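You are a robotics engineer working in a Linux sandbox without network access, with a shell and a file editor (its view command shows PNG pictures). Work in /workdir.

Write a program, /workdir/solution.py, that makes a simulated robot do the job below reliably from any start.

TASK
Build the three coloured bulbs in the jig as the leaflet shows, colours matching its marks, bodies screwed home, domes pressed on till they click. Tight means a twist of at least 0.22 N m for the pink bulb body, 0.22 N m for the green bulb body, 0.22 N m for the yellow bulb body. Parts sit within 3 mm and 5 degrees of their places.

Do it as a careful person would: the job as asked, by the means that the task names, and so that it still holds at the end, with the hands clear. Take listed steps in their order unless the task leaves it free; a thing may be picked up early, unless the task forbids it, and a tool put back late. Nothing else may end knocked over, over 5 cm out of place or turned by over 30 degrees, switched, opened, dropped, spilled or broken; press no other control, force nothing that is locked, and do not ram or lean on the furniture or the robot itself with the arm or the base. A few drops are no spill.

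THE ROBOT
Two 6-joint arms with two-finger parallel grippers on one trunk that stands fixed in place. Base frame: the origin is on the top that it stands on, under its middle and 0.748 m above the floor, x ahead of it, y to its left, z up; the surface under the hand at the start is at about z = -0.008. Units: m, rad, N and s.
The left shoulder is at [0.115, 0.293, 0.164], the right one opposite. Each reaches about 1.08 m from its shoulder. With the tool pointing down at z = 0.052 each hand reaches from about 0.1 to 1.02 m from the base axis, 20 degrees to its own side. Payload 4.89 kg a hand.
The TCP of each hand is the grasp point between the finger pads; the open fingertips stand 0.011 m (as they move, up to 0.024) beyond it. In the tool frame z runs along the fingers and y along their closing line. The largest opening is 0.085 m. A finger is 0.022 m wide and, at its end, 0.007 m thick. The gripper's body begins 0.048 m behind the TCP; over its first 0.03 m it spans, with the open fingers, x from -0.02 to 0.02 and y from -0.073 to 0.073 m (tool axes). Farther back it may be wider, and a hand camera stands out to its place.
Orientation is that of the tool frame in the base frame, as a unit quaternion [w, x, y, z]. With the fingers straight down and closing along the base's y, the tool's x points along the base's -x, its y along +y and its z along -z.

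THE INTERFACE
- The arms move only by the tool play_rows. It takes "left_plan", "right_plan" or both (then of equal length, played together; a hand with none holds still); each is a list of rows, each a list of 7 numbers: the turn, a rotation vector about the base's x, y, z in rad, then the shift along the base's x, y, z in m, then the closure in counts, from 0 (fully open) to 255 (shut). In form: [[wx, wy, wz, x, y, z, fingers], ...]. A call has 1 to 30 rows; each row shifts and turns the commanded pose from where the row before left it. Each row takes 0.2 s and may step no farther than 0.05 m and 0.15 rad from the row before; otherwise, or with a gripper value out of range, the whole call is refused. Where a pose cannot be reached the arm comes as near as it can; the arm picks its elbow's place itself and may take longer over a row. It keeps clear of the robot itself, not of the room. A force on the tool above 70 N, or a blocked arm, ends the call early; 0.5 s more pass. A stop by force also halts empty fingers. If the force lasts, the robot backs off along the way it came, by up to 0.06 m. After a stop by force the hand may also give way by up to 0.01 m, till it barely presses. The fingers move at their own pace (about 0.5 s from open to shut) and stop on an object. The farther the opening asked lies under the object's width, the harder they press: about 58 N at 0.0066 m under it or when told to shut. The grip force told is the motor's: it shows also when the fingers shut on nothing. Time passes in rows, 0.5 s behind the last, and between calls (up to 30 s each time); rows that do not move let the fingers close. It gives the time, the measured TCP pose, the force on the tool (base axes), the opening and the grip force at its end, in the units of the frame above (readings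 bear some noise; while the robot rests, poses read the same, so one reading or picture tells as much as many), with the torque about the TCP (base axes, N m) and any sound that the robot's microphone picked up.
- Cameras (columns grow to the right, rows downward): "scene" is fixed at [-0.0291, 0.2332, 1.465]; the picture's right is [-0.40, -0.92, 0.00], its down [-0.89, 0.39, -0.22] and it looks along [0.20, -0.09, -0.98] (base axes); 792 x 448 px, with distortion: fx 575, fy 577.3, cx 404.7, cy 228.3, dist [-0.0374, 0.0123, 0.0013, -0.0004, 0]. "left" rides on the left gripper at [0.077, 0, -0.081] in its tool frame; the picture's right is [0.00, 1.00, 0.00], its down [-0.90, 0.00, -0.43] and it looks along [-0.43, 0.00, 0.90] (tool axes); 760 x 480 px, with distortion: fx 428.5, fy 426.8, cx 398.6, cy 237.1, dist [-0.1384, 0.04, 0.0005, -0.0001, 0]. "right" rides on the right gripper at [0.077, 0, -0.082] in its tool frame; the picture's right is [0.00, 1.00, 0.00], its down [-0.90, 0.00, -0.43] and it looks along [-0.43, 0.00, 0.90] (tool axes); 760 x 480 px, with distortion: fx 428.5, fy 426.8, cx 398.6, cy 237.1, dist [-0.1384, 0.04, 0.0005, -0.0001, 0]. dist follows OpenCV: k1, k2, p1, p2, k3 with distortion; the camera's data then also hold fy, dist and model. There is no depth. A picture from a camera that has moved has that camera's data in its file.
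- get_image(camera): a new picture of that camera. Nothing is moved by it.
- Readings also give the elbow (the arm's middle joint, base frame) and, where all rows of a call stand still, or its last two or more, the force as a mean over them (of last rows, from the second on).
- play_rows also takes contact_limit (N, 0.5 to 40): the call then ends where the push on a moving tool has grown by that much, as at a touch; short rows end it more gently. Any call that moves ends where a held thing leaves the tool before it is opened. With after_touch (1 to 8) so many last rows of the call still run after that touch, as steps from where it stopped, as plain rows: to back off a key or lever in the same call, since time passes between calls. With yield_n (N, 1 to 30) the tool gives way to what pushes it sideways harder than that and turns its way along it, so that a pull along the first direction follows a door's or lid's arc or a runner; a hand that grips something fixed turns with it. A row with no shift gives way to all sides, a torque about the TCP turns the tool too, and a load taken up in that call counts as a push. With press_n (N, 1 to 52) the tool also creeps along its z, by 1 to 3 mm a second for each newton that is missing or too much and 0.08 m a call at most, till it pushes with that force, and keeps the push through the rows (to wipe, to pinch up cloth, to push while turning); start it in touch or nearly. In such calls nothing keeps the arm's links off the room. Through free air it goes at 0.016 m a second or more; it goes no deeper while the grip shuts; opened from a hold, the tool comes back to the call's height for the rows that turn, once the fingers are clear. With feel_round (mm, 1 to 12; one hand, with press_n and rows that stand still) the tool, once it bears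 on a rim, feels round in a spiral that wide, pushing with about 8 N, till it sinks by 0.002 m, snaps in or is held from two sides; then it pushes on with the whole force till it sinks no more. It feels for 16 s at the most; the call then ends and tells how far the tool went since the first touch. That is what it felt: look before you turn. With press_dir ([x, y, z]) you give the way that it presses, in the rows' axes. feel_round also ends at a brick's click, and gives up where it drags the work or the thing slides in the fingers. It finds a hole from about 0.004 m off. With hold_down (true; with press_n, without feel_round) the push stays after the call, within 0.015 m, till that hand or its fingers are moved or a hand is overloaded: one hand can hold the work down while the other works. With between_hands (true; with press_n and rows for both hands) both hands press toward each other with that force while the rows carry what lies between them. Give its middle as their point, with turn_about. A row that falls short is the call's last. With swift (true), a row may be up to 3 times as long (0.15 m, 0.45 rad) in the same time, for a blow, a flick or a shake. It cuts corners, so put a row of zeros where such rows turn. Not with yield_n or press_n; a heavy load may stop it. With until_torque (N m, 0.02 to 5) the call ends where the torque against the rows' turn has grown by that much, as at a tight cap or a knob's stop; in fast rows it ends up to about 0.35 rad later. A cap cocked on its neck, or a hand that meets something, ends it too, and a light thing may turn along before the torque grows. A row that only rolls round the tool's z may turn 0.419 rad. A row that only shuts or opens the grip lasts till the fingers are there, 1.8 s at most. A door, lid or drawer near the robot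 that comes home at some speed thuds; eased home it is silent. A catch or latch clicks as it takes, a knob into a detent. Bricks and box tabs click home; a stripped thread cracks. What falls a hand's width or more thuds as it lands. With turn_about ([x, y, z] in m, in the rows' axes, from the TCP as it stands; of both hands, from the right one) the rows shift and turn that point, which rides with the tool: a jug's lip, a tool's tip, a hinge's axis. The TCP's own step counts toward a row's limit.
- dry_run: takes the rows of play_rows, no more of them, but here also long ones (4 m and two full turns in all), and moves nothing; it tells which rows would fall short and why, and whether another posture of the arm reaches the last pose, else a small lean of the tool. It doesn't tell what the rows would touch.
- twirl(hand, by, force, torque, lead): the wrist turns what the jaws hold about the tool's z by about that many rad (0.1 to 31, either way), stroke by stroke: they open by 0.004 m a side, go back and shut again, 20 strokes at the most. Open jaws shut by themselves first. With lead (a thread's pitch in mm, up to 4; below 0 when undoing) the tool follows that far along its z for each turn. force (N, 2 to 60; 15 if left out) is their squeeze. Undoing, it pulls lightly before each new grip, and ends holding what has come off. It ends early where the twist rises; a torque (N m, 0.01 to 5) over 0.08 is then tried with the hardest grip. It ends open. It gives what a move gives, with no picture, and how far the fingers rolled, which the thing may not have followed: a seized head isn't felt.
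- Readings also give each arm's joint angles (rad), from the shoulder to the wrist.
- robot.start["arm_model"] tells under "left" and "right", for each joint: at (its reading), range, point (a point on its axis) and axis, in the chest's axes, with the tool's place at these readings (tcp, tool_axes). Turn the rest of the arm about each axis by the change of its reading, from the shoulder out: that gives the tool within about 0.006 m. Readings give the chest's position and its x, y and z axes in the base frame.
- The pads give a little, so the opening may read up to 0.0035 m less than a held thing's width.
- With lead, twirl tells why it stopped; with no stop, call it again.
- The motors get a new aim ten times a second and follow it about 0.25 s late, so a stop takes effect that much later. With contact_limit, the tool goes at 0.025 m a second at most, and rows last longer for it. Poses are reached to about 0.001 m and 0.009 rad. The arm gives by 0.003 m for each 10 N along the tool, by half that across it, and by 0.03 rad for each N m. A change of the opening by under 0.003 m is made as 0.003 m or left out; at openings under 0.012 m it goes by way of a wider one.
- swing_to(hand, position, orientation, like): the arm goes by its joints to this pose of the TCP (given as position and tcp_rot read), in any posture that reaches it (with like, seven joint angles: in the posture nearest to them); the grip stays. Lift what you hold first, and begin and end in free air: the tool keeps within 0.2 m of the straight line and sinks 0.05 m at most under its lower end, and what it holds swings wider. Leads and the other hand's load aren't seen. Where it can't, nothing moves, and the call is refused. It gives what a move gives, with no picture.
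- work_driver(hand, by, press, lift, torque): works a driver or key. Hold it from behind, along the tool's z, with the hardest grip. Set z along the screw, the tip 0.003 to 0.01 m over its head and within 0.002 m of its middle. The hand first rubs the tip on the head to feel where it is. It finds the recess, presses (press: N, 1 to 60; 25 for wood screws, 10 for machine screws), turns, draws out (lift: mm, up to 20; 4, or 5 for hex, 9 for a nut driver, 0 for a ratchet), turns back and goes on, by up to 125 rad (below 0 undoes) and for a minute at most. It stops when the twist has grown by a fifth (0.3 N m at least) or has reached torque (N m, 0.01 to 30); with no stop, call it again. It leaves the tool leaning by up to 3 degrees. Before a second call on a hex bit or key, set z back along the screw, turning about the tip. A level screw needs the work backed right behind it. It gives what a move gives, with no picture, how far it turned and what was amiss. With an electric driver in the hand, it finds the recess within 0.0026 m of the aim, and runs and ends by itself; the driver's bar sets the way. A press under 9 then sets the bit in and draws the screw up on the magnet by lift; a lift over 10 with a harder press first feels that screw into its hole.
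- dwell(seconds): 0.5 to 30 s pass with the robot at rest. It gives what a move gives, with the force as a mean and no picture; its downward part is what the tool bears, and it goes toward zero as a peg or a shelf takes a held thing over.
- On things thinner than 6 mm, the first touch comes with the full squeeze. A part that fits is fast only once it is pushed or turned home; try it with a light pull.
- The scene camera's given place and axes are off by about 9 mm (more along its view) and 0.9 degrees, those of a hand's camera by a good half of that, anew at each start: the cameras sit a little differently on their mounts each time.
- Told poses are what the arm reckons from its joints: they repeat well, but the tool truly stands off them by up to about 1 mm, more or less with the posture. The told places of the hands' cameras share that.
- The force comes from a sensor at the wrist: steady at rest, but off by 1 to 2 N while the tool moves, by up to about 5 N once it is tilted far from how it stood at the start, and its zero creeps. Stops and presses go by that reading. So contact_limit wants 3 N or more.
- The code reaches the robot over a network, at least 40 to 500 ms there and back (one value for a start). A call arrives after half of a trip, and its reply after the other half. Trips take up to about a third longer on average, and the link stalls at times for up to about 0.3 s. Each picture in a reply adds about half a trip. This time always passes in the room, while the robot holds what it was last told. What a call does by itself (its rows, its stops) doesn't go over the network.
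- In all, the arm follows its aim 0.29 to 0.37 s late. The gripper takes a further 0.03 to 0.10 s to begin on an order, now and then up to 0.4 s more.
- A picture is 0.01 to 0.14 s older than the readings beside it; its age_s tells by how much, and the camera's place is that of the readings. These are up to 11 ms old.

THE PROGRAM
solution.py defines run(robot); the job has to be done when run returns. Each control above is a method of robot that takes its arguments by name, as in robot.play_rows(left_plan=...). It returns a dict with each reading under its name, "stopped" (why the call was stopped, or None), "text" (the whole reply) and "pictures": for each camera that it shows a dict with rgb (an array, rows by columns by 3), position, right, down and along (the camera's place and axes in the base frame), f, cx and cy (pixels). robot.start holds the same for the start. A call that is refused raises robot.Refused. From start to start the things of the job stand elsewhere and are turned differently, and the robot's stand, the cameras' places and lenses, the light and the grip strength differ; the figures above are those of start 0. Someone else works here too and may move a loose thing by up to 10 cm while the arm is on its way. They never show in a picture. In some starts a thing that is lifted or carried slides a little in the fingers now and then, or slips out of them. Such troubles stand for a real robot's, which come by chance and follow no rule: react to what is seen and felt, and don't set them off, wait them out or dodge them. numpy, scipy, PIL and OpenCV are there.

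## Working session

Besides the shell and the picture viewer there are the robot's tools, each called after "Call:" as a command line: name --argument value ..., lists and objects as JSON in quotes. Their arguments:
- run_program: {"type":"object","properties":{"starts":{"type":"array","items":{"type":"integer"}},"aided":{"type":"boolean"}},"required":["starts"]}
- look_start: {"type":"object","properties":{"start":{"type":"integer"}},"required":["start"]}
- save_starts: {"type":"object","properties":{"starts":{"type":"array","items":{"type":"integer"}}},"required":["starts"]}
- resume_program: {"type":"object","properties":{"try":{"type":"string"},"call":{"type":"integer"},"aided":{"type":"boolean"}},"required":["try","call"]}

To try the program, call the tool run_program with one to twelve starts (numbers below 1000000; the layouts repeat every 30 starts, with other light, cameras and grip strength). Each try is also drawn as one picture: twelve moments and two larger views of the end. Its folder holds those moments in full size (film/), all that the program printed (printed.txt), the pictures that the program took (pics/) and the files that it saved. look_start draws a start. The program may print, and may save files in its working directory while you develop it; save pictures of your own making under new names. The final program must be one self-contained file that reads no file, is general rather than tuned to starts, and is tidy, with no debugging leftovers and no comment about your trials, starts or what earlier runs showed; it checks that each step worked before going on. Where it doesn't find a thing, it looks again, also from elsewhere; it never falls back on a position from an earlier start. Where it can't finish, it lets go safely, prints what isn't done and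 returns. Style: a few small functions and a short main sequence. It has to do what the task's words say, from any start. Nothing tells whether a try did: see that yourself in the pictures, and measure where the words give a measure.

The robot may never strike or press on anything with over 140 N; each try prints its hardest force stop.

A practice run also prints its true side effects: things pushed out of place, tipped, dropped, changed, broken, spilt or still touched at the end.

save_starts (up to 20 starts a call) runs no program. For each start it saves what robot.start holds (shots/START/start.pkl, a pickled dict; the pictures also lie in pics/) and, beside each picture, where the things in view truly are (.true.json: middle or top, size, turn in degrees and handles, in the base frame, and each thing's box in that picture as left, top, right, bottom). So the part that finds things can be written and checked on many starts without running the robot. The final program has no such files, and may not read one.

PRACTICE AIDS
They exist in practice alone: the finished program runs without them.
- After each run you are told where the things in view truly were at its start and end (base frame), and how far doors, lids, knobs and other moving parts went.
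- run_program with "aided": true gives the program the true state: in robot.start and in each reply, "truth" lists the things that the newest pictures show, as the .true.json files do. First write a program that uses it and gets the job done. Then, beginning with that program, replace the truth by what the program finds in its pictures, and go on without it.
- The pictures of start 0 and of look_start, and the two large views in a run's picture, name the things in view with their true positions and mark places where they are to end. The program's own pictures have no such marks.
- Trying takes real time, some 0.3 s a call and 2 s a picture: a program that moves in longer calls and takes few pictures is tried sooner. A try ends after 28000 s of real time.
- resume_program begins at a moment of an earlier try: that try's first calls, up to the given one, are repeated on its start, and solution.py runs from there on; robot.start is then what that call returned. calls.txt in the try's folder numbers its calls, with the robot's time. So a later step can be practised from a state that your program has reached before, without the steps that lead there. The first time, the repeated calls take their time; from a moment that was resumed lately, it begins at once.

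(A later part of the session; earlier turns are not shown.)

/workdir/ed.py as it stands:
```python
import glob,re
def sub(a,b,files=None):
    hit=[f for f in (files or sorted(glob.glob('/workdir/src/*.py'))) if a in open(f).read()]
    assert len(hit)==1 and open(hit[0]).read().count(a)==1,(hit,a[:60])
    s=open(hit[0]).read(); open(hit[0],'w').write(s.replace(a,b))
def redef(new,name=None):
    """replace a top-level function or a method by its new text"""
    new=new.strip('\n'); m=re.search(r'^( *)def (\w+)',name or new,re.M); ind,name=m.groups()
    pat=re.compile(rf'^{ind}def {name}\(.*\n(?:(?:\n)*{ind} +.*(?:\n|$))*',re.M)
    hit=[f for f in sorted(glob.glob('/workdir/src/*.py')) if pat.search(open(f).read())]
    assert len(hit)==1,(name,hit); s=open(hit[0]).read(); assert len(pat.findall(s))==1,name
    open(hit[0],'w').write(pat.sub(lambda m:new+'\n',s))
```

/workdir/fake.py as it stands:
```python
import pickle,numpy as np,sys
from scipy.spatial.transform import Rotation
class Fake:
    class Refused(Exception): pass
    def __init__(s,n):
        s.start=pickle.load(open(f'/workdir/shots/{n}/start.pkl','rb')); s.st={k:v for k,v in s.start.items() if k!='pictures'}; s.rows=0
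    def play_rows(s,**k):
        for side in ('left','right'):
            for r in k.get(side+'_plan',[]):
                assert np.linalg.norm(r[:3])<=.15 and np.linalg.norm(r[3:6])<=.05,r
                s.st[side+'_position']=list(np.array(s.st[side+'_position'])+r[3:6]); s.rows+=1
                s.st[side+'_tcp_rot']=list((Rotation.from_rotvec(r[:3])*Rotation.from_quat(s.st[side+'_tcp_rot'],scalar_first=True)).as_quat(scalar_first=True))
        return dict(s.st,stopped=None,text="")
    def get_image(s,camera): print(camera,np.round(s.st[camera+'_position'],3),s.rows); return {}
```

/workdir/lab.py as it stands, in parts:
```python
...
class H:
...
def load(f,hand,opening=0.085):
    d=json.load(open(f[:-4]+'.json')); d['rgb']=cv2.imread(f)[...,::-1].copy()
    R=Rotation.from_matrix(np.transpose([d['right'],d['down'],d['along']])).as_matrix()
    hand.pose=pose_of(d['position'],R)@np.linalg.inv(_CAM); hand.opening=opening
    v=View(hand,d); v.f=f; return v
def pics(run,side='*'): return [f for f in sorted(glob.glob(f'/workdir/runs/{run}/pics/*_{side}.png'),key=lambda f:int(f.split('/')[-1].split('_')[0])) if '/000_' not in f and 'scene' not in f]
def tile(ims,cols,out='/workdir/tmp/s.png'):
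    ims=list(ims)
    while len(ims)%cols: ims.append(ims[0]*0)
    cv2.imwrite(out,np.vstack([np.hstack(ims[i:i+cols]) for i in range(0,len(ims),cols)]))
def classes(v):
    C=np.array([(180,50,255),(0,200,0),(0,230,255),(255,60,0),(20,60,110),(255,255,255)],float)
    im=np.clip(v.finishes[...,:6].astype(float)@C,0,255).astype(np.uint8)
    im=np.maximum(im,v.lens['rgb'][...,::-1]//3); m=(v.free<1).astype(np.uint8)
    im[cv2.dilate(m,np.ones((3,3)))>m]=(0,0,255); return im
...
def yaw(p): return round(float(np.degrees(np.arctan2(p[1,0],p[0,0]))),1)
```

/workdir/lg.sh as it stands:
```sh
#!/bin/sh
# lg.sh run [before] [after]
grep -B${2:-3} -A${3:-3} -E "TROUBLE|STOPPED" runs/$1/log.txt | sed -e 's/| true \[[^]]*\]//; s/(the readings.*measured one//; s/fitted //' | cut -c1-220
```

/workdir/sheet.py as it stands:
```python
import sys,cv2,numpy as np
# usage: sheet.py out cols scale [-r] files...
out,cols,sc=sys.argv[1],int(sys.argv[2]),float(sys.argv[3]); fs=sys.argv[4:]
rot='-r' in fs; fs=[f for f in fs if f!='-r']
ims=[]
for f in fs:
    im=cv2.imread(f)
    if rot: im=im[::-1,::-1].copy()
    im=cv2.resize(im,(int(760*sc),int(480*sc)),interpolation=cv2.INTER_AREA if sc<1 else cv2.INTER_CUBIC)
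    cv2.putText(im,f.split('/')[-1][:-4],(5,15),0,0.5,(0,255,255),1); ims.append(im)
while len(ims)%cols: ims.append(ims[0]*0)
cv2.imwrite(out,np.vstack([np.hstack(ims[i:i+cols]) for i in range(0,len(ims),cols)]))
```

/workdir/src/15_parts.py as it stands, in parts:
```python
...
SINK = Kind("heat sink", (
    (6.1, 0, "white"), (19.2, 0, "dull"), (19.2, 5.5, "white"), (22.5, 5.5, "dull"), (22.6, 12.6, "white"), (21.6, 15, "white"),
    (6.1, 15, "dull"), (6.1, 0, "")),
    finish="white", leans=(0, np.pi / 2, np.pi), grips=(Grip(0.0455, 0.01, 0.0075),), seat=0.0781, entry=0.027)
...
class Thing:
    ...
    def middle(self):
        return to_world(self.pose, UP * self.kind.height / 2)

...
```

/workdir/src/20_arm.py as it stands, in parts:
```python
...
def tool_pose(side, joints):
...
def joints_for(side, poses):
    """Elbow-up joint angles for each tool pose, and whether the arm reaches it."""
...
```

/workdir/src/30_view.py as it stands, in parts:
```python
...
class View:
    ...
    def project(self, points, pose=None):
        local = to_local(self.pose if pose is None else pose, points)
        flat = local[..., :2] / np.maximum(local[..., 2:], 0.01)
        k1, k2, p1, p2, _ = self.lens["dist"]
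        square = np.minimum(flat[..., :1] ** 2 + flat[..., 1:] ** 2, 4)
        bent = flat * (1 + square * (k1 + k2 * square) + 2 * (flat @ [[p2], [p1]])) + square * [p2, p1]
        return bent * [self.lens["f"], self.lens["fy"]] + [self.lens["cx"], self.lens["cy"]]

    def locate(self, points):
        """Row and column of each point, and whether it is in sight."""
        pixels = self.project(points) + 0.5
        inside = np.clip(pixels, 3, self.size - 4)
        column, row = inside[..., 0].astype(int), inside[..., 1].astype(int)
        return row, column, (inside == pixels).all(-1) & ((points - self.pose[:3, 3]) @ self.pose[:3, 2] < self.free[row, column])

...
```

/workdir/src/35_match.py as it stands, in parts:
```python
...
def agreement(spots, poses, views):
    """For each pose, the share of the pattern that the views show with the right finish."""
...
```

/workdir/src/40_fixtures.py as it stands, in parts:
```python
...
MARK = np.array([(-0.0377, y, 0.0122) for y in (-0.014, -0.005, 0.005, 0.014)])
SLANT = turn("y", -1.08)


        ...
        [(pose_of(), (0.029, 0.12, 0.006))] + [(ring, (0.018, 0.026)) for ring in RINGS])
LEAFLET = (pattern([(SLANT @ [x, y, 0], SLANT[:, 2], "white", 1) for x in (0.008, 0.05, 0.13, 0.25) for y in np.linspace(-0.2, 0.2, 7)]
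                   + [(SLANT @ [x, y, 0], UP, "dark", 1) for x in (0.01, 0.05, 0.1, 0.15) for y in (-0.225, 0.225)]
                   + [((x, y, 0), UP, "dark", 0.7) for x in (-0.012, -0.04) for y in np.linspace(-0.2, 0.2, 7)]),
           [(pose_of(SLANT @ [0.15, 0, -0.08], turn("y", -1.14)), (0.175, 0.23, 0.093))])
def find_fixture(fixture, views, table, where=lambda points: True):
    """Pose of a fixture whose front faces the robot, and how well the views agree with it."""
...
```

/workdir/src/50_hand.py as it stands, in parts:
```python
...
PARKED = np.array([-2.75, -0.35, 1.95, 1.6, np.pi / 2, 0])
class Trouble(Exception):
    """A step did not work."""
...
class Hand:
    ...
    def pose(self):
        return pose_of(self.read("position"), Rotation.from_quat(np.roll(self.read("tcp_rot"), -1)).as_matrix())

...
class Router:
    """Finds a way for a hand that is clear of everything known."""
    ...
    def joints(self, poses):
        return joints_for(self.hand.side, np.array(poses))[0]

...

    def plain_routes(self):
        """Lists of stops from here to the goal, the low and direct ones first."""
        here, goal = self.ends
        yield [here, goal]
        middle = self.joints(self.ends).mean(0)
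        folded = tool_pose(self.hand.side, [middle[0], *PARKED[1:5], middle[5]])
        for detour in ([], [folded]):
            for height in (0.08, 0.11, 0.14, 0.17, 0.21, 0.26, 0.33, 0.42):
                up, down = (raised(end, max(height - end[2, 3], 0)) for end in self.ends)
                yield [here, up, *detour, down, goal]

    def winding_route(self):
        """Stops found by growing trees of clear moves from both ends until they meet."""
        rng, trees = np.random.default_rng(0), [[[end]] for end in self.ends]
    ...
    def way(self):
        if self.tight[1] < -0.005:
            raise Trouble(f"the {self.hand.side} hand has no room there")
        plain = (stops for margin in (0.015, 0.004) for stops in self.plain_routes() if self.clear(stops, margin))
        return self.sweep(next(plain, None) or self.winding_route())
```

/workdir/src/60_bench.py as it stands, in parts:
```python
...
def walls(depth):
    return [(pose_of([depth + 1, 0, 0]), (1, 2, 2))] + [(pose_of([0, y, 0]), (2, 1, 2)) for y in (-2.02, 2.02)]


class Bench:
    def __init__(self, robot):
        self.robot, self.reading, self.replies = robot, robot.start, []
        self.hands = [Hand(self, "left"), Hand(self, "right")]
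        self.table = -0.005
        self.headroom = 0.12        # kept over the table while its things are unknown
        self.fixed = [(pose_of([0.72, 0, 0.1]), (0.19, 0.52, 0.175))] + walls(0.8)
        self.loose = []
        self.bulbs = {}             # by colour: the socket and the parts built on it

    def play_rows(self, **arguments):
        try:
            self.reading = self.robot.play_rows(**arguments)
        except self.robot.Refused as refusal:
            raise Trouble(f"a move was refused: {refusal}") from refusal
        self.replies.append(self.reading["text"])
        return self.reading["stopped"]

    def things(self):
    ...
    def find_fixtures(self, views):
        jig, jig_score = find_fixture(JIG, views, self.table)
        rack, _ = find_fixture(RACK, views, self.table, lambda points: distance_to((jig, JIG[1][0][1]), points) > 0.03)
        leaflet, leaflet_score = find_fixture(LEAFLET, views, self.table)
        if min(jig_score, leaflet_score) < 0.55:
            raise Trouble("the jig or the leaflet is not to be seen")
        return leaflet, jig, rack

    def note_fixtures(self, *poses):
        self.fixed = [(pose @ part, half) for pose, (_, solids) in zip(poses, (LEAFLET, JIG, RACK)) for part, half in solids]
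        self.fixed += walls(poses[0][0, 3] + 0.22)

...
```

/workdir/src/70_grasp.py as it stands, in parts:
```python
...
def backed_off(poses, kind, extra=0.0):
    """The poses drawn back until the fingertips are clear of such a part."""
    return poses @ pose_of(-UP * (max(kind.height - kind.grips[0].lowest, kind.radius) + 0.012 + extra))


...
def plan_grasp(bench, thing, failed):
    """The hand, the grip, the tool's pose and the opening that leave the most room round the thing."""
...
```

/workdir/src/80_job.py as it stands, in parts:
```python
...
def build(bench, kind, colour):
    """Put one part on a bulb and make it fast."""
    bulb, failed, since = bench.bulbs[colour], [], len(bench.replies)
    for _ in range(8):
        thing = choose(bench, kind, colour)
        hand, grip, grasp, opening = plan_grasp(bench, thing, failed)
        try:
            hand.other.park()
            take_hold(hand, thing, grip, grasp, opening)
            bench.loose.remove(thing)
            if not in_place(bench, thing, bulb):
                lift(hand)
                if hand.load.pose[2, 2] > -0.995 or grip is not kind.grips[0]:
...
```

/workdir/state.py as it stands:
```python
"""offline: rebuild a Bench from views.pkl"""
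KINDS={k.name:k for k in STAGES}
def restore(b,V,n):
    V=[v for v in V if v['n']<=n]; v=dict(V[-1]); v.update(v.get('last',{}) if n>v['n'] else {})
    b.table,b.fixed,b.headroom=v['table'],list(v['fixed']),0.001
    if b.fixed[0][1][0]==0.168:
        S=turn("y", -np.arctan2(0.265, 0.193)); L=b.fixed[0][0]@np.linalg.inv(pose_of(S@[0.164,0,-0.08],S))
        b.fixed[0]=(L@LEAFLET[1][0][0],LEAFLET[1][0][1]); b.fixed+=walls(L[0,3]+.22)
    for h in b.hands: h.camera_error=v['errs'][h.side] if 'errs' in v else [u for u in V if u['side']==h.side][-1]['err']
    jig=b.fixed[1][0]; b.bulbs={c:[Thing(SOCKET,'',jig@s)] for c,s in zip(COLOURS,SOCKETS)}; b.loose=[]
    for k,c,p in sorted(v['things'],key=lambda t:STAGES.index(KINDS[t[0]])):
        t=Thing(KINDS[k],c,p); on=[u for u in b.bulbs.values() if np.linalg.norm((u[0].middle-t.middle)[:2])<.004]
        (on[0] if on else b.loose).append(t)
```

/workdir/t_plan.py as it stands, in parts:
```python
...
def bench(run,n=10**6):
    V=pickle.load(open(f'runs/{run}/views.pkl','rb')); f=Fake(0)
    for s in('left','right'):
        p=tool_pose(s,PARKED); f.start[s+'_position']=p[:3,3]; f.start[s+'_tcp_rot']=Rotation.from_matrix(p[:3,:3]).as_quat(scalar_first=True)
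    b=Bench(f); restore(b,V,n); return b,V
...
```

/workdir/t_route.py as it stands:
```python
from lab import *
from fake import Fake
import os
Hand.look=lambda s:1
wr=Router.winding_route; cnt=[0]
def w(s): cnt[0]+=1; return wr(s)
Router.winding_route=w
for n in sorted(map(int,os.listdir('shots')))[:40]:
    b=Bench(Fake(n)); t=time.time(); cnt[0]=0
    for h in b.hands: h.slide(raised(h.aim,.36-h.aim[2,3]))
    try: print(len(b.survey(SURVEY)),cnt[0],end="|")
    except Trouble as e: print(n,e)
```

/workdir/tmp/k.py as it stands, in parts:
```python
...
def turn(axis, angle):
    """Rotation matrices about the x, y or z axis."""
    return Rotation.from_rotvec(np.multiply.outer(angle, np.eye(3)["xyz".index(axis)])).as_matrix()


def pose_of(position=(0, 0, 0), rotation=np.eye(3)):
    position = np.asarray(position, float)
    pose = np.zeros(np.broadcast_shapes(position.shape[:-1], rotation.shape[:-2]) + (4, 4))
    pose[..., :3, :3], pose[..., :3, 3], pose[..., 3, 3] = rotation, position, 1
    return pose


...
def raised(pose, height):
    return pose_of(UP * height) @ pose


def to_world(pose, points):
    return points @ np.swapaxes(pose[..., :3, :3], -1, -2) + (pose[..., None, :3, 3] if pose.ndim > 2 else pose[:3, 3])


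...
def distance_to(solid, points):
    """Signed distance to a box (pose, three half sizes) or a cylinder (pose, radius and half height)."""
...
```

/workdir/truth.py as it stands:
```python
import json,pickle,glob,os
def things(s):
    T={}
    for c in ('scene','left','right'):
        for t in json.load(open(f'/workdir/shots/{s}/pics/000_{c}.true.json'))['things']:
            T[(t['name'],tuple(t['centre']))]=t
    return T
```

Call:
run_program --starts '[15,20,4,11,17,2,7,22]' --aided true

```text
start 15: the program ran to its end; ended at 1454 s after 680 calls; force stops 0; side effects: none; picture: runs/017_start15/film.png
truly, at the start (base frame, m): bulb driver middle [0.229, 0.153, 0.019], turned 65.0 degrees; heat sink middle [0.156, 0.029, 0.0], turned -146.0 degrees; pink light disc middle [0.36, -0.504, -0.002], turned -44.0 degrees; bulb driver middle [0.466, 0.239, 0.019], turned -167.0 degrees; heat sink middle [0.509, 0.024, 0.0], turned -85.0 degrees; green light disc middle [0.505, -0.285, -0.002], turned -89.0 degrees; heat sink middle [0.144, 0.156, 0.0], turned -49.0 degrees; yellow light disc middle [0.173, -0.253, -0.002], turned -74.0 degrees; pink bulb body middle [0.299, 0.107, 0.023], turned 133.0 degrees; pink bulb dome middle [0.374, -0.348, 0.013], turned -1.0 degrees; green bulb body middle [0.358, -0.139, 0.012], turned 6.0 degrees; green bulb dome middle [0.059, -0.247, 0.013], turned -142.0 degrees; yellow bulb body middle [0.243, 0.233, 0.023], turned 116.0 degrees; yellow bulb dome middle [0.15, -0.117, 0.013], turned 47.0 degrees; leaflet middle [0.67, -0.155, 0.125], turned -90.0 degrees
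truly, at the end (base frame, m): bulb driver middle [0.283, -0.186, 0.067], turned -34.0 degrees; heat sink middle [0.283, -0.186, 0.078], turned -63.0 degrees; yellow light disc middle [0.283, -0.185, 0.091], turned -48.0 degrees; pink bulb body middle [0.277, 0.014, 0.045], turned -62.0 degrees; pink bulb dome middle [0.277, 0.014, 0.098], turned 59.0 degrees; green bulb body middle [0.28, -0.086, 0.045], turned -133.0 degrees; green bulb dome middle [0.28, -0.086, 0.098], turned -113.0 degrees; yellow bulb body middle [0.283, -0.186, 0.045], turned -167.0 degrees; yellow bulb dome middle [0.283, -0.186, 0.098], turned 32.0 degrees
Trying again: the fingers touched something beside the green bulb body.
Trying again: the heat sink does not go in.
Trying again: the heat sink does not go in.
Trying again: the heat sink does not go in.
Trying again: the green light disc is not where it was.
All three bulbs are built.
END leaflet moved 0.0 [5, 5, 5] cpu 48 wall 1274

start 20: the program ran to its end; ended at 1063 s after 470 calls; force stops 0; side effects: none; picture: runs/017_start20/film.png
truly, at the start (base frame, m): bulb driver middle [0.247, 0.253, 0.019], turned 177.0 degrees; heat sink middle [0.308, 0.355, 0.0], turned -33.0 degrees; pink light disc middle [-0.039, -0.174, -0.001], turned -167.0 degrees; bulb driver middle [0.472, 0.049, 0.019], turned -47.0 degrees; heat sink middle [0.344, 0.142, 0.0], turned 20.0 degrees; green light disc middle [0.362, -0.327, -0.001], turned -157.0 degrees; bulb driver middle [0.25, 0.17, 0.019], turned 142.0 degrees; heat sink middle [0.422, 0.259, 0.0], turned -161.0 degrees; yellow light disc middle [-0.075, -0.441, -0.001], turned 180.0 degrees; pink bulb body middle [0.403, -0.251, 0.024], turned -161.0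 degrees; pink bulb dome middle [0.455, -0.15, 0.014], turned 119.0 degrees; green bulb body middle [0.14, 0.054, 0.024], turned 75.0 degrees; green bulb dome middle [0.343, -0.441, 0.014], turned 32.0 degrees; yellow bulb body middle [0.158, 0.231, 0.024], turned 57.0 degrees; yellow bulb dome middle [0.254, -0.37, 0.014], turned -141.0 degrees; leaflet middle [0.644, -0.141, 0.125], turned -95.0 degrees
truly, at the end (base frame, m): pink bulb dome middle [0.292, 0.023, 0.098], turned 164.0 degrees; green bulb body middle [0.271, -0.075, 0.046], turned -44.0 degrees; green bulb dome middle [0.271, -0.075, 0.098], turned 107.0 degrees; yellow bulb body middle [0.25, -0.173, 0.046], turned -162.0 degrees; yellow bulb dome middle [0.25, -0.173, 0.098], turned -141.0 degrees
All three bulbs are built.
END leaflet moved 0.0 [5, 5, 5] cpu 45 wall 917

start 4: the program ran to its end; ended at 1927 s after 594 calls; force stops 16, the hardest at 99 N; side effects: none; picture: runs/017_start4/film.png
truly, at the start (base frame, m): bulb driver middle [0.149, 0.073, 0.018], turned -175.0 degrees; heat sink middle [0.398, 0.247, -0.001], turned -134.0 degrees; pink light disc middle [0.095, -0.056, -0.003], turned 117.0 degrees; bulb driver middle [0.196, 0.226, 0.018], turned -175.0 degrees; heat sink middle [0.233, 0.291, -0.001], turned -58.0 degrees; green light disc middle [0.004, -0.196, -0.003], turned 109.0 degrees; bulb driver middle [0.379, 0.171, 0.018], turned -128.0 degrees; yellow light disc middle [0.097, -0.288, -0.003], turned 39.0 degrees; pink bulb body middle [0.128, 0.144, 0.022], turned 106.0 degrees; pink bulb dome middle [0.537, -0.216, 0.012], turned -171.0 degrees; green bulb body middle [0.312, -0.082, 0.016], turned -97.0 degrees;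 green bulb dome middle [0.231, -0.172, 0.012], turned 55.0 degrees; yellow bulb body middle [0.443, -0.106, 0.022], turned 18.0 degrees; yellow bulb dome middle [0.398, -0.239, 0.012], turned -76.0 degrees; leaflet middle [0.651, 0.048, 0.124], turned -97.0 degrees
truly, at the end (base frame, m): bulb driver middle [0.276, 0.059, 0.066], turned -161.0 degrees; heat sink middle [0.297, 0.157, 0.077], turned -165.0 degrees; bulb driver middle [0.255, -0.038, 0.066], turned 170.0 degrees; heat sink middle [0.233, 0.291, -0.001], turned -58.0 degrees; green light disc middle [0.004, -0.196, -0.003], turned 109.0 degrees; bulb driver middle [0.297, 0.157, 0.066], turned -143.0 degrees; heat sink middle [0.296, 0.453, -0.001], turned -93.0 degrees; yellow light disc middle [0.097, -0.288, -0.003], turned 39.0 degrees; pink bulb body middle [0.297, 0.157, 0.044], turned -60.0 degrees; pink bulb dome middle [0.297, 0.157, 0.096], turned -129.0 degrees; green bulb body middle [0.275, 0.059, 0.044], turned 42.0 degrees; green bulb dome middle [0.231, -0.172, 0.012], turned 55.0 degrees; yellow bulb body middle [0.254, -0.038, 0.044], turned -139.0 degrees; yellow bulb dome middle [0.398, -0.239, 0.012], turned -76.0 degrees
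ded pose is now the measured one.
Trying again: the right hand did not arrive: stopped in row 18 (right hand): the force on the tool passed its limit at 79 N (the readings are from after the stop); the commanded pose is now the measured one.
Trying again: the right hand did not arrive: stopped in row 18 (right hand): the force on the tool passed its limit at 70 N (the readings are from after the stop); the commanded pose is now the measured one.
Giving up the green bulb: the heat sink could not be put on the green bulb.
Trying again: the right hand did not arrive: stopped in row 17 (right hand): the force on the tool passed its limit at 71 N (the readings are from after the stop); the commanded pose is now the measured one.
Trying again: the right hand did not arrive: stopped in row 18 (right hand): the force on the tool passed its limit at 70 N (the readings are from after the stop); the commanded pose is now the measured one.
Trying again: the right hand did not arrive: stopped in row 18 (right hand): the force on the tool passed its limit at 72 N (the readings are from after the stop); the commanded pose is now the measured one.
Trying again: the right hand did not arrive: stopped in row 17 (right hand): the force on the tool passed its limit at 70 N (the readings are from after the stop); the commanded pose is now the measured one.
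Trying again: the right hand did not arrive: stopped in row 20 (right hand): the force on the tool passed its limit at 70 N (the readings are from after the stop); the commanded pose is now the measured one.
Trying again: the right hand did not arrive: stopped in row 17 (right hand): the force on the tool passed its limit at 73 N (the readings are from after the stop); the commanded pose is now the measured one.
Trying again: the right hand did not arrive: stopped in row 17 (right hand): the force on the tool passed its limit at 73 N (the readings are from after the stop); the commanded pose is now the measured one.
Trying again: the right hand did not arrive: stopped in row 18 (right hand): the force on the tool passed its limit at 70 N (the readings are from after the stop); the commanded pose is now the measured one.
Giving up the yellow bulb: the heat sink could not be put on the yellow bulb.
Not done: the green bulb's heat sink, the green bulb's light disc, the green bulb's bulb dome, the yellow bulb's heat sink, the yellow bulb's light disc, the yellow bulb's bulb dome.
END leaflet moved 0.0 [5, 2, 2] cpu 57 wall 1353

start 11: the program ran to its end; ended at 1181 s after 534 calls; force stops 0; side effects: none; picture: runs/017_start11/film.png
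truly, at the start (base frame, m): bulb driver middle [0.26, 0.266, 0.026], turned 137.0 degrees; heat sink middle [0.533, 0.109, 0.007], turned 94.0 degrees; bulb driver middle [0.262, 0.59, 0.026], turned 133.0 degrees; heat sink middle [0.477, 0.262, 0.007], turned 103.0 degrees; green light disc middle [0.184, -0.167, 0.005], turned 41.0 degrees; bulb driver middle [0.392, 0.318, 0.026], turned -60.0 degrees; heat sink middle [0.4, 0.434, 0.007], turned 67.0 degrees; yellow light disc middle [0.337, -0.348, 0.005], turned -151.0 degrees; pink bulb body middle [0.375, 0.16, 0.024], turned 79.0 degrees; pink bulb dome middle [0.451, -0.132, 0.02], turned 122.0 degrees; green bulb body middle [0.45, -0.28, 0.03], turned 64.0 degrees; green bulb dome middle [0.183, -0.292, 0.02], turned 137.0 degrees; yellow bulb body middle [0.226, 0.196, 0.03], turned -149.0 degrees; yellow bulb dome middle [0.282, -0.16, 0.02], turned 42.0 degrees; leaflet middle [0.685, 0.012, 0.132], turned -97.0 degrees
truly, at the end (base frame, m): bulb driver middle [0.285, 0.015, 0.074], turned 13.0 degrees; heat sink middle [0.284, 0.015, 0.085], turned -9.0 degrees; yellow light disc middle [0.285, 0.016, 0.098], turned -90.0 degrees; pink bulb body middle [0.331, 0.21, 0.052], turned 139.0 degrees; pink bulb dome middle [0.331, 0.21, 0.105], turned 166.0 degrees; green bulb body middle [0.308, 0.113, 0.052], turned -71.0 degrees; green bulb dome middle [0.308, 0.113, 0.105], turned -179.0 degrees; yellow bulb body middle [0.284, 0.015, 0.052], turned 16.0 degrees; yellow bulb dome middle [0.284, 0.015, 0.105], turned 58.0 degrees
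Trying again: the pink bulb dome does not click.
All three bulbs are built.
END leaflet moved 0.0 [5, 5, 5] cpu 46 wall 1098

start 17: the program ran to its end; ended at 1021 s after 473 calls; force stops 0; side effects: none; picture: runs/017_start17/film.png
truly, at the start (base frame, m): bulb driver middle [0.413, 0.342, 0.021], turned -54.0 degrees; heat sink middle [0.146, -0.024, 0.002], turned -77.0 degrees; pink light disc middle [0.223, -0.048, 0.0], turned 21.0 degrees; bulb driver middle [0.544, 0.191, 0.021], turned -52.0 degrees; heat sink middle [0.56, 0.339, 0.002], turned 147.0 degrees; green light disc middle [0.442, -0.178, 0.0], turned 172.0 degrees; bulb driver middle [0.539, 0.272, 0.021], turned -113.0 degrees; heat sink middle [0.394, 0.236, 0.002], turned -116.0 degrees; yellow light disc middle [0.28, -0.199, 0.0], turned -138.0 degrees; pink bulb body middle [0.516, 0.083, 0.013], turned 136.0 degrees; pink bulb dome middle [0.391, -0.415, 0.015], turned 97.0 degrees; green bulb body middle [0.359, -0.222, 0.025], turned -83.0 degrees; green bulb dome middle [0.414, -0.326, 0.015], turned -126.0 degrees; yellow bulb body middle [0.203, 0.055, 0.025], turned -112.0 degrees; yellow bulb dome middle [0.139, -0.177, 0.015], turned -35.0 degrees; leaflet middle [0.702, 0.054, 0.127], turned -100.0 degrees
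truly, at the end (base frame, m): pink bulb body middle [0.339, 0.111, 0.047], turned -79.0 degrees; pink bulb dome middle [0.339, 0.111, 0.099], turned -158.0 degrees; green bulb body middle [0.325, 0.012, 0.047], turned 127.0 degrees; green bulb dome middle [0.325, 0.012, 0.099], turned -81.0 degrees; yellow bulb body middle [0.31, -0.087, 0.047], turned 67.0 degrees; yellow bulb dome middle [0.31, -0.087, 0.099], turned -5.0 degrees
All three bulbs are built.
END leaflet moved 0.0 [5, 5, 5] cpu 31 wall 851

start 2: the program ran to its end; ended at 1249 s after 528 calls; force stops 0; side effects: none; picture: runs/017_start2/film.png
truly, at the start (base frame, m): bulb driver middle [0.096, 0.198, 0.023], turned 8.0 degrees; heat sink middle [0.384, 0.364, 0.004], turned 117.0 degrees; pink light disc middle [0.343, 0.004, 0.002], turned -103.0 degrees; bulb driver middle [0.277, 0.625, 0.023], turned -102.0 degrees; heat sink middle [0.222, 0.419, 0.004], turned 170.0 degrees; green light disc middle [0.144, -0.303, 0.002], turned -176.0 degrees; bulb driver middle [0.537, 0.48, 0.023], turned -42.0 degrees; yellow light disc middle [0.058, -0.088, 0.002], turned -122.0 degrees; pink bulb dome middle [0.382, -0.166, 0.017], turned 131.0 degrees; green bulb body middle [0.254, -0.051, 0.027], turned 102.0 degrees; green bulb dome middle [0.497, 0.164, 0.017], turned 70.0 degrees; yellow bulb body middle [0.494, 0.344, 0.027], turned 152.0 degrees; yellow bulb dome middle [0.44, -0.06, 0.017], turned 178.0 degrees; leaflet middle [0.659, 0.153, 0.129], turned -90.0 degrees
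truly, at the end (base frame, m): bulb driver middle [0.286, 0.091, 0.071], turned 154.0 degrees; heat sink middle [0.286, 0.091, 0.082], turned -106.0 degrees; yellow light disc middle [0.286, 0.092, 0.095], turned -151.0 degrees; pink bulb body middle [0.288, 0.291, 0.049], turned -150.0 degrees; pink bulb dome middle [0.288, 0.291, 0.101], turned 175.0 degrees; green bulb body middle [0.287, 0.191, 0.049], turned -63.0 degrees; green bulb dome middle [0.287, 0.191, 0.101], turned 70.0 degrees; yellow bulb body middle [0.286, 0.091, 0.049], turned -72.0 degrees; yellow bulb dome middle [0.286, 0.091, 0.101], turned -152.0 degrees
Trying again: the right fingers did not close on the part.
All three bulbs are built.
END leaflet moved 0.0 [5, 5, 5] cpu 48 wall 1048

start 7: the program ran to its end; ended at 1146 s after 500 calls; force stops 0; side effects: none; picture: runs/017_start7/film.png
truly, at the start (base frame, m): bulb driver middle [0.025, 0.277, 0.019], turned -12.0 degrees; heat sink middle [0.446, 0.287, 0.0], turned 27.0 degrees; pink light disc middle [0.432, -0.136, -0.002], turned 96.0 degrees; bulb driver middle [0.332, 0.378, 0.019], turned 81.0 degrees; heat sink middle [0.176, 0.375, 0.0], turned 11.0 degrees; green light disc middle [0.124, -0.103, -0.002], turned -57.0 degrees; bulb driver middle [0.351, 0.493, 0.019], turned -139.0 degrees; heat sink middle [0.453, 0.061, 0.0], turned 157.0 degrees; yellow light disc middle [0.447, -0.243, -0.002], turned -147.0 degrees; pink bulb body middle [0.111, -0.007, 0.023], turned -125.0 degrees; pink bulb dome middle [0.278, -0.168, 0.013], turned -174.0 degrees; green bulb body middle [0.317, -0.274, 0.023], turned 2.0 degrees; green bulb dome middle [0.186, -0.207, 0.013], turned 29.0 degrees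; yellow bulb body middle [0.149, 0.179, 0.023], turned 17.0 degrees; yellow bulb dome middle [0.28, -0.418, 0.013], turned 19.0 degrees; leaflet middle [0.636, -0.007, 0.125], turned -78.0 degrees
truly, at the end (base frame, m): green bulb body middle [0.261, 0.079, 0.045], turned -119.0 degrees; green bulb dome middle [0.261, 0.079, 0.098], turned 60.0 degrees; yellow bulb body middle [0.264, -0.021, 0.045], turned -162.0 degrees; yellow bulb dome middle [0.264, -0.021, 0.098], turned 34.0 degrees
All three bulbs are built.
END leaflet moved 0.0 [5, 5, 5] cpu 31 wall 947

start 22: the program ran to its end; ended at 1264 s after 515 calls; force stops 0; side effects: none; picture: runs/017_start22/film.png
truly, at the start (base frame, m): bulb driver middle [0.327, 0.05, 0.024], turned 36.0 degrees; heat sink middle [0.396, 0.032, 0.005], turned 85.0 degrees; pink light disc middle [0.125, -0.212, 0.004], turned 31.0 degrees; bulb driver middle [0.102, -0.089, 0.024], turned 38.0 degrees; heat sink middle [0.484, -0.025, 0.005], turned -48.0 degrees; green light disc middle [0.397, -0.26, 0.004], turned -78.0 degrees; bulb driver middle [0.387, 0.219, 0.024], turned -161.0 degrees; heat sink middle [0.077, 0.11, 0.005], turned 141.0 degrees; yellow light disc middle [0.453, -0.417, 0.004], turned 122.0 degrees; pink bulb body middle [0.212, -0.199, 0.029], turned -116.0 degrees; pink bulb dome middle [0.273, -0.566, 0.019], turned 152.0 degrees; green bulb body middle [0.599, -0.4, 0.029], turned 34.0 degrees; green bulb dome middle [0.413, -0.625, 0.019], turned 40.0 degrees; yellow bulb body middle [0.305, -0.367, 0.029], turned 37.0 degrees; yellow bulb dome middle [0.175, -0.65, 0.019], turned -157.0 degrees; leaflet middle [0.648, -0.084, 0.13], turned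 -81.0 degrees
truly, at the end (base frame, m): bulb driver middle [0.302, -0.076, 0.072], turned 21.0 degrees; heat sink middle [0.302, -0.075, 0.083], turned 70.0 degrees; pink light disc middle [0.302, -0.075, 0.097], turned 62.0 degrees; bulb driver middle [0.316, -0.174, 0.072], turned -7.0 degrees; heat sink middle [0.316, -0.174, 0.083], turned -63.0 degrees; pink bulb body middle [0.302, -0.075, 0.051], turned 79.0 degrees; pink bulb dome middle [0.302, -0.075, 0.103], turned -134.0 degrees; green bulb body middle [0.315, -0.174, 0.051], turned -116.0 degrees; green bulb dome middle [0.315, -0.174, 0.103], turned 114.0 degrees; yellow bulb body middle [0.329, -0.273, 0.051], turned -144.0 degrees; yellow bulb dome middle [0.329, -0.273, 0.103], turned -114.0 degrees
Trying again: the heat sink is not where it was.
All three bulbs are built.
END leaflet moved 0.0 [5, 5, 5] cpu 32 wall 1067
```

```bash
cd /workdir && cp -r src tmp/src_017; ./lg.sh 017_start4 1 0 | grep -v STOPPED | sed -e 's/the right hand did not arrive: stopped in//; s/(right hand): the force on the tool passed its limit//' | head -5; grep TROUBLE runs/017_start4/log.txt | sed -e 's/.*\[(\[//; s/\].*//' | tr '\n' ';'; python - <<'E'
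from t_plan import *
b,V=bench('017_start4')
print(b.fixed[-3][0][0,3]-1)
E
ls runs/017_start4/film
```

```text
  854.9 c305 plan_grasp ==== heat sink [ 0.234  0.29  -0.002] right tilt 0 open 0.068
  880.8 c311 TROUBLE in take_hold :  row 17  at 70 N  ['0.76', '0.77', '0.77'] [([0.629, -0.584, 0.164], 0.0676, 0.0)]
--
  913.8 c320 plan_grasp ==== heat sink [ 0.233  0.291 -0.002] right tilt 0 open 0.068
  936.9 c325 TROUBLE in take_hold :  row 18  at 99 N  ['0.76', '0.77', '0.77'] [([0.637, -0.567, 0.162], 0.0676, 0.1)]
0.629, -0.584, 0.164;0.637, -0.567, 0.162;0.638, -0.558, 0.162;0.611, -0.613, 0.181;0.64, -0.547, 0.175;0.641, -0.546, 0.162;0.638, -0.559, 0.164;0.638, -0.562, 0.163;0.632, -0.576, 0.165;0.639, -0.564, 0.164;0.638, -0.557, 0.163;0.606, -0.625, 0.182;0.64, -0.546, 0.174;0.629, -0.586, 0.165;0.626, -0.591, 0.165;0.639, -0.559, 0.162;0.9218044867703896
00_0s.png
01_58s.png
02_95s.png
03_176s.png
04_293s.png
05_465s.png
06_642s.png
07_888s.png
08_1101s.png
09_1369s.png
10_1602s.png
11_1927s.png
```

```bash
cd /workdir && python - <<'E'
from t_plan import *
b,V=bench('017_start4',305)
t=[u for u in b.loose if u.kind is SINK and u.middle[1]<.3][0]
h,gr,g,o=plan_grasp(b,t,[]); r=Router(h,backed_off(g,SINK)); W=r.way()
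J=joints_for('right',W)[0]
for i in range(36,60,4): print(i,W[i,:3,3],J[i])
E
python sheet.py tmp/s.png 3 0.6 runs/017_start4/film/02* runs/017_start4/film/07* runs/017_start4/film/08*  $(ls runs/017_start4/pics/*_right.png | sed -n '2,3p')  runs/017_start4/film/10*
```

```text
36 [ 0.5117 -0.7542  0.1869] [-0.8778  0.1991  1.7682  1.9673  1.5708  0.0476]
40 [ 0.5855 -0.6693  0.1737] [-0.6754  0.2562  1.7327  1.9889  1.5708  0.0527]
44 [ 0.6425 -0.5676  0.1604] [-0.473   0.3122  1.6952  2.0074  1.5708  0.0578]
48 [ 0.6788 -0.4526  0.1471] [-0.2706  0.3667  1.6563  2.023   1.5708  0.063 ]
52 [ 0.6913 -0.3288  0.1339] [-0.0682  0.4199  1.6162  2.0361  1.5708  0.0681]
56 [ 0.6778 -0.2014  0.1206] [0.1342 0.4716 1.5753 2.0469 1.5708 0.0733]
```

View /workdir/tmp/s.png

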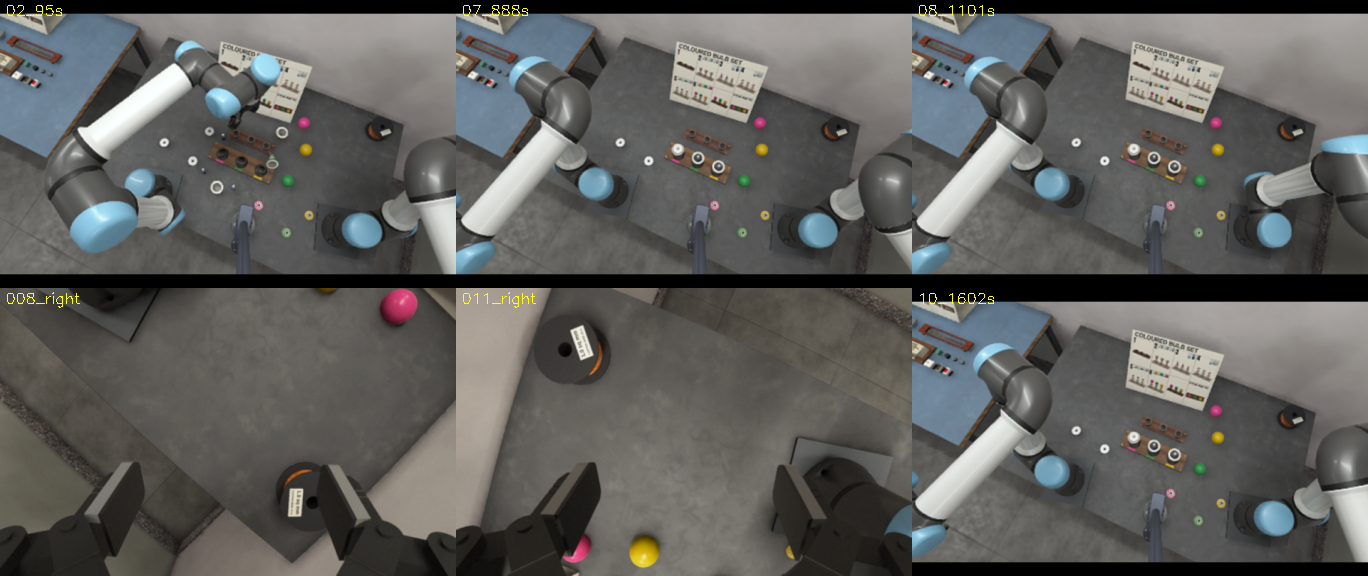

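```bash
cd /workdir && cat > t_leaf.py <<'E'
from t_plan import *
from truth import things
def true_leaf(s):
    t=[t for k,t in things(s%30).items() if k[0]=='leaflet'][0]; a=np.radians(t['yaw']+90)
    return pose_of([*t['centre'][:2],-.005],turn('z',a))@pose_of([-.094,0,0])
def survey_views(run):
    V=pickle.load(open(f'runs/{run}/views.pkl','rb'))
    return [load(f,H(v['side']),v['opening']) for v,f in list(zip(V,pics(run)))[:14]]
if __name__=='__main__':
  for run in sys.argv[1:]:
    W=survey_views(run); T=true_leaf(int(run.split('start')[1])); p,s=find_fixture(LEAFLET,W,-.005)
    print(run[4:],((p-T)[:2,3]*1000).round(),round(yaw(p)-yaw(T)),'%.2f true %.2f'%(s,agreement(LEAFLET[0],T,W)),'2nd %.2f'%find_fixture(LEAFLET,W,-.005,lambda q:np.linalg.norm(q-T[:3,3],axis=1)>.16)[1],end=' | ')
E
for r in runs/017_*; do echo -n "$r $(grep find_fixture $r/log.txt | tail -1 | cut -c25-) | "; done; python - <<'E'
from t_leaf import *
ims=[]
for run in ('017_start4','017_start22'):
    W=survey_views(run); T=true_leaf(int(run.split('start')[1]))
    g=np.stack(np.meshgrid(np.arange(.32,-.03,-.001),np.arange(.24,-.24,-.001),[0],indexing='ij'),-1)[:,:,0]
    P=to_world(T,g@SLANT.T); w=max(W,key=lambda w:w.locate(P)[2].mean())
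    ims.append(cv2.remap(w.lens['rgb'][...,::-1].copy(),w.project(P).astype(np.float32),None,cv2.INTER_LINEAR))
    if run=='017_start4': ims.append(cv2.remap(classes(w),w.project(P).astype(np.float32),None,cv2.INTER_LINEAR))
tile(ims,3)
E
```

```text
runs/017_start11  [0.596 0.019] 0.89 | runs/017_start15  [ 0.578 -0.147] 0.91 | runs/017_start17  [0.61  0.071] 0.91 | runs/017_start2  [0.567 0.152] 0.88 | runs/017_start20  [ 0.554 -0.127] 0.91 | runs/017_start22  [ 0.558 -0.097] 0.89 | runs/017_start4  [ 0.702 -0.487] 0.87 | runs/017_start7  [ 0.543 -0.027] 0.88 | 
```

View /workdir/tmp/s.png

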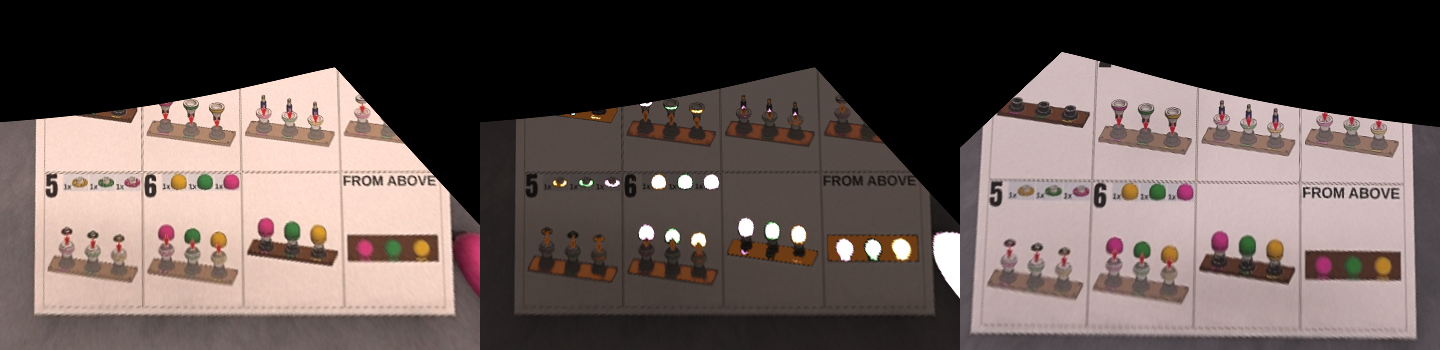

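```bash
cd /workdir && python - <<'E'
from ed import *
sub('''for x in (0.008, 0.05, 0.13, 0.25) for y in np.linspace(-0.2, 0.2, 7)]
''','''for x in (0.008, 0.022, 0.11, 0.25) for y in np.linspace(-0.2, 0.2, 7)]
                   + [(SLANT @ [x, y + dy, 0], SLANT[:, 2], "wood", 1) for x, y in DRAWN_JIGS for dy in (-0.038, -0.014, 0.014, 0.038)]
''')
sub('SLANT = turn("y", -1.08)','SLANT = turn("y", -1.08)\nDRAWN_JIGS = ((0.046, 0.15), (0.046, 0.05), (0.058, -0.05), (0.06, -0.15), (0.072, -0.15))')
sub('find_fixture(LEAFLET, views, self.table)','find_fixture(LEAFLET, views, self.table, lambda points: distance_to((jig, (0.38, 1)), points) < 0)')
sub('poses[0][0, 3] + 0.22','poses[0][0, 3] + 0.2')
sub('walls(0.8)','walls(0.76)')
redef('''
    def plain_routes(self):
        """Lists of stops from here to the goal: low ones first, and with the arm folded where it swings far."""
        here, goal = self.ends
        start, end = self.joints(self.ends)
        folded = [tool_pose(self.hand.side, [joints[0], *PARKED[1:5], joints[5]]) for joints in np.linspace(start, end, 7)]
        detours = [[], [folded[3]], [folded[1], folded[5]]]
        for detour in detours[::-1] if abs(end[0] - start[0]) > 2 else detours:
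            yield [here, *detour, goal]
            for height in (0.08, 0.11, 0.14, 0.17, 0.21, 0.26, 0.33, 0.42):
                up, down = ([raised(pose, height - pose[2, 3])] if pose[2, 3] < height else [] for pose in self.ends)
                yield [here, *up, *detour, *down, goal]
''')
sub('''        self.replies.append(self.reading["text"])
''','''        self.replies.append(self.reading["text"])
        self.knocks += "passed its limit" in (self.reading["stopped"] or "") and "contact_limit" not in arguments
''')
sub('''        self.table = -0.005
''','''        self.knocks = 0
        self.table = -0.005
''')
sub('''    for _ in range(8):
        thing = choose''','''    for _ in range(10):
        if bench.knocks > 1:
            raise Trouble("something unseen is in the arms' way")
        thing = choose''')
E
export OMP_NUM_THREADS=1 OPENBLAS_NUM_THREADS=1; (python t_leaf.py 017_start{4,22,2,7,11,17} > tmp/a.txt 2>&1 & python t_leaf.py 017_start{15,20} 015_start{0,3,5,9} > tmp/b.txt 2>&1; wait); cat tmp/a.txt tmp/b.txt; echo; python t_route.py; echo;  python t_sim.py 017_start4,017_start2,017_start22,017_start20 0 0 1 | sed -e 's/\[down[^]]*\]/d/g'
```

```text
start4 [ 2. -4.] 0 0.76 true 0.73 2nd 0.67 | start22 [4. 0.] 0 0.81 true 0.75 2nd 0.67 | start2 [3. 1.] 0 0.81 true 0.76 2nd 0.63 | start7 [1. 3.] 0 0.77 true 0.74 2nd 0.70 | start11 [ 137. -249.] 82 0.65 true 0.71 2nd 0.65 | start17 [-1. -2.] 0 0.77 true 0.75 2nd 0.75 | start15 [-0. -0.] 0 0.89 true 0.88 2nd 0.67 | start20 [-1. -2.] 1 0.85 true 0.81 2nd 0.66 | start0 [-3. -1.] 1 0.86 true 0.82 2nd 0.63 | start3 [1. 1.] 1 0.84 true 0.80 2nd 0.64 | start5 [-1.  4.] 0 0.84 true 0.82 2nd 0.65 | start9 [-1.  1.] 0 0.88 true 0.86 2nd 0.74 | 
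14 0|14 0|14 0|14 0|14 0|14 0|14 0|14 0|14 0|14 0|14 0|14 0|14 0|14 0|14 0|14 0|14 0|14 0|14 0|14 0|14 0|14 0|14 0|14 0|14 0|14 0|14 0|14 0|14 0|14 0|14 0|14 0|14 0|14 0|14 0|14 0|14 0|14 0|14 0|14 0|
017_start4 0 dddok rows 1933 11s
017_start4 1 dok rows 1642 7s
017_start2 0 dok rows 2018 8s
017_start2 1 dddok rows 1885 7s
017_start22 0 ddok rows 1641 9s
017_start22 1 dok rows 1587 6s
017_start20 0 d[rrt 2s]ok rows 1674 9s
017_start20 1 dddok rows 1713 7s
```

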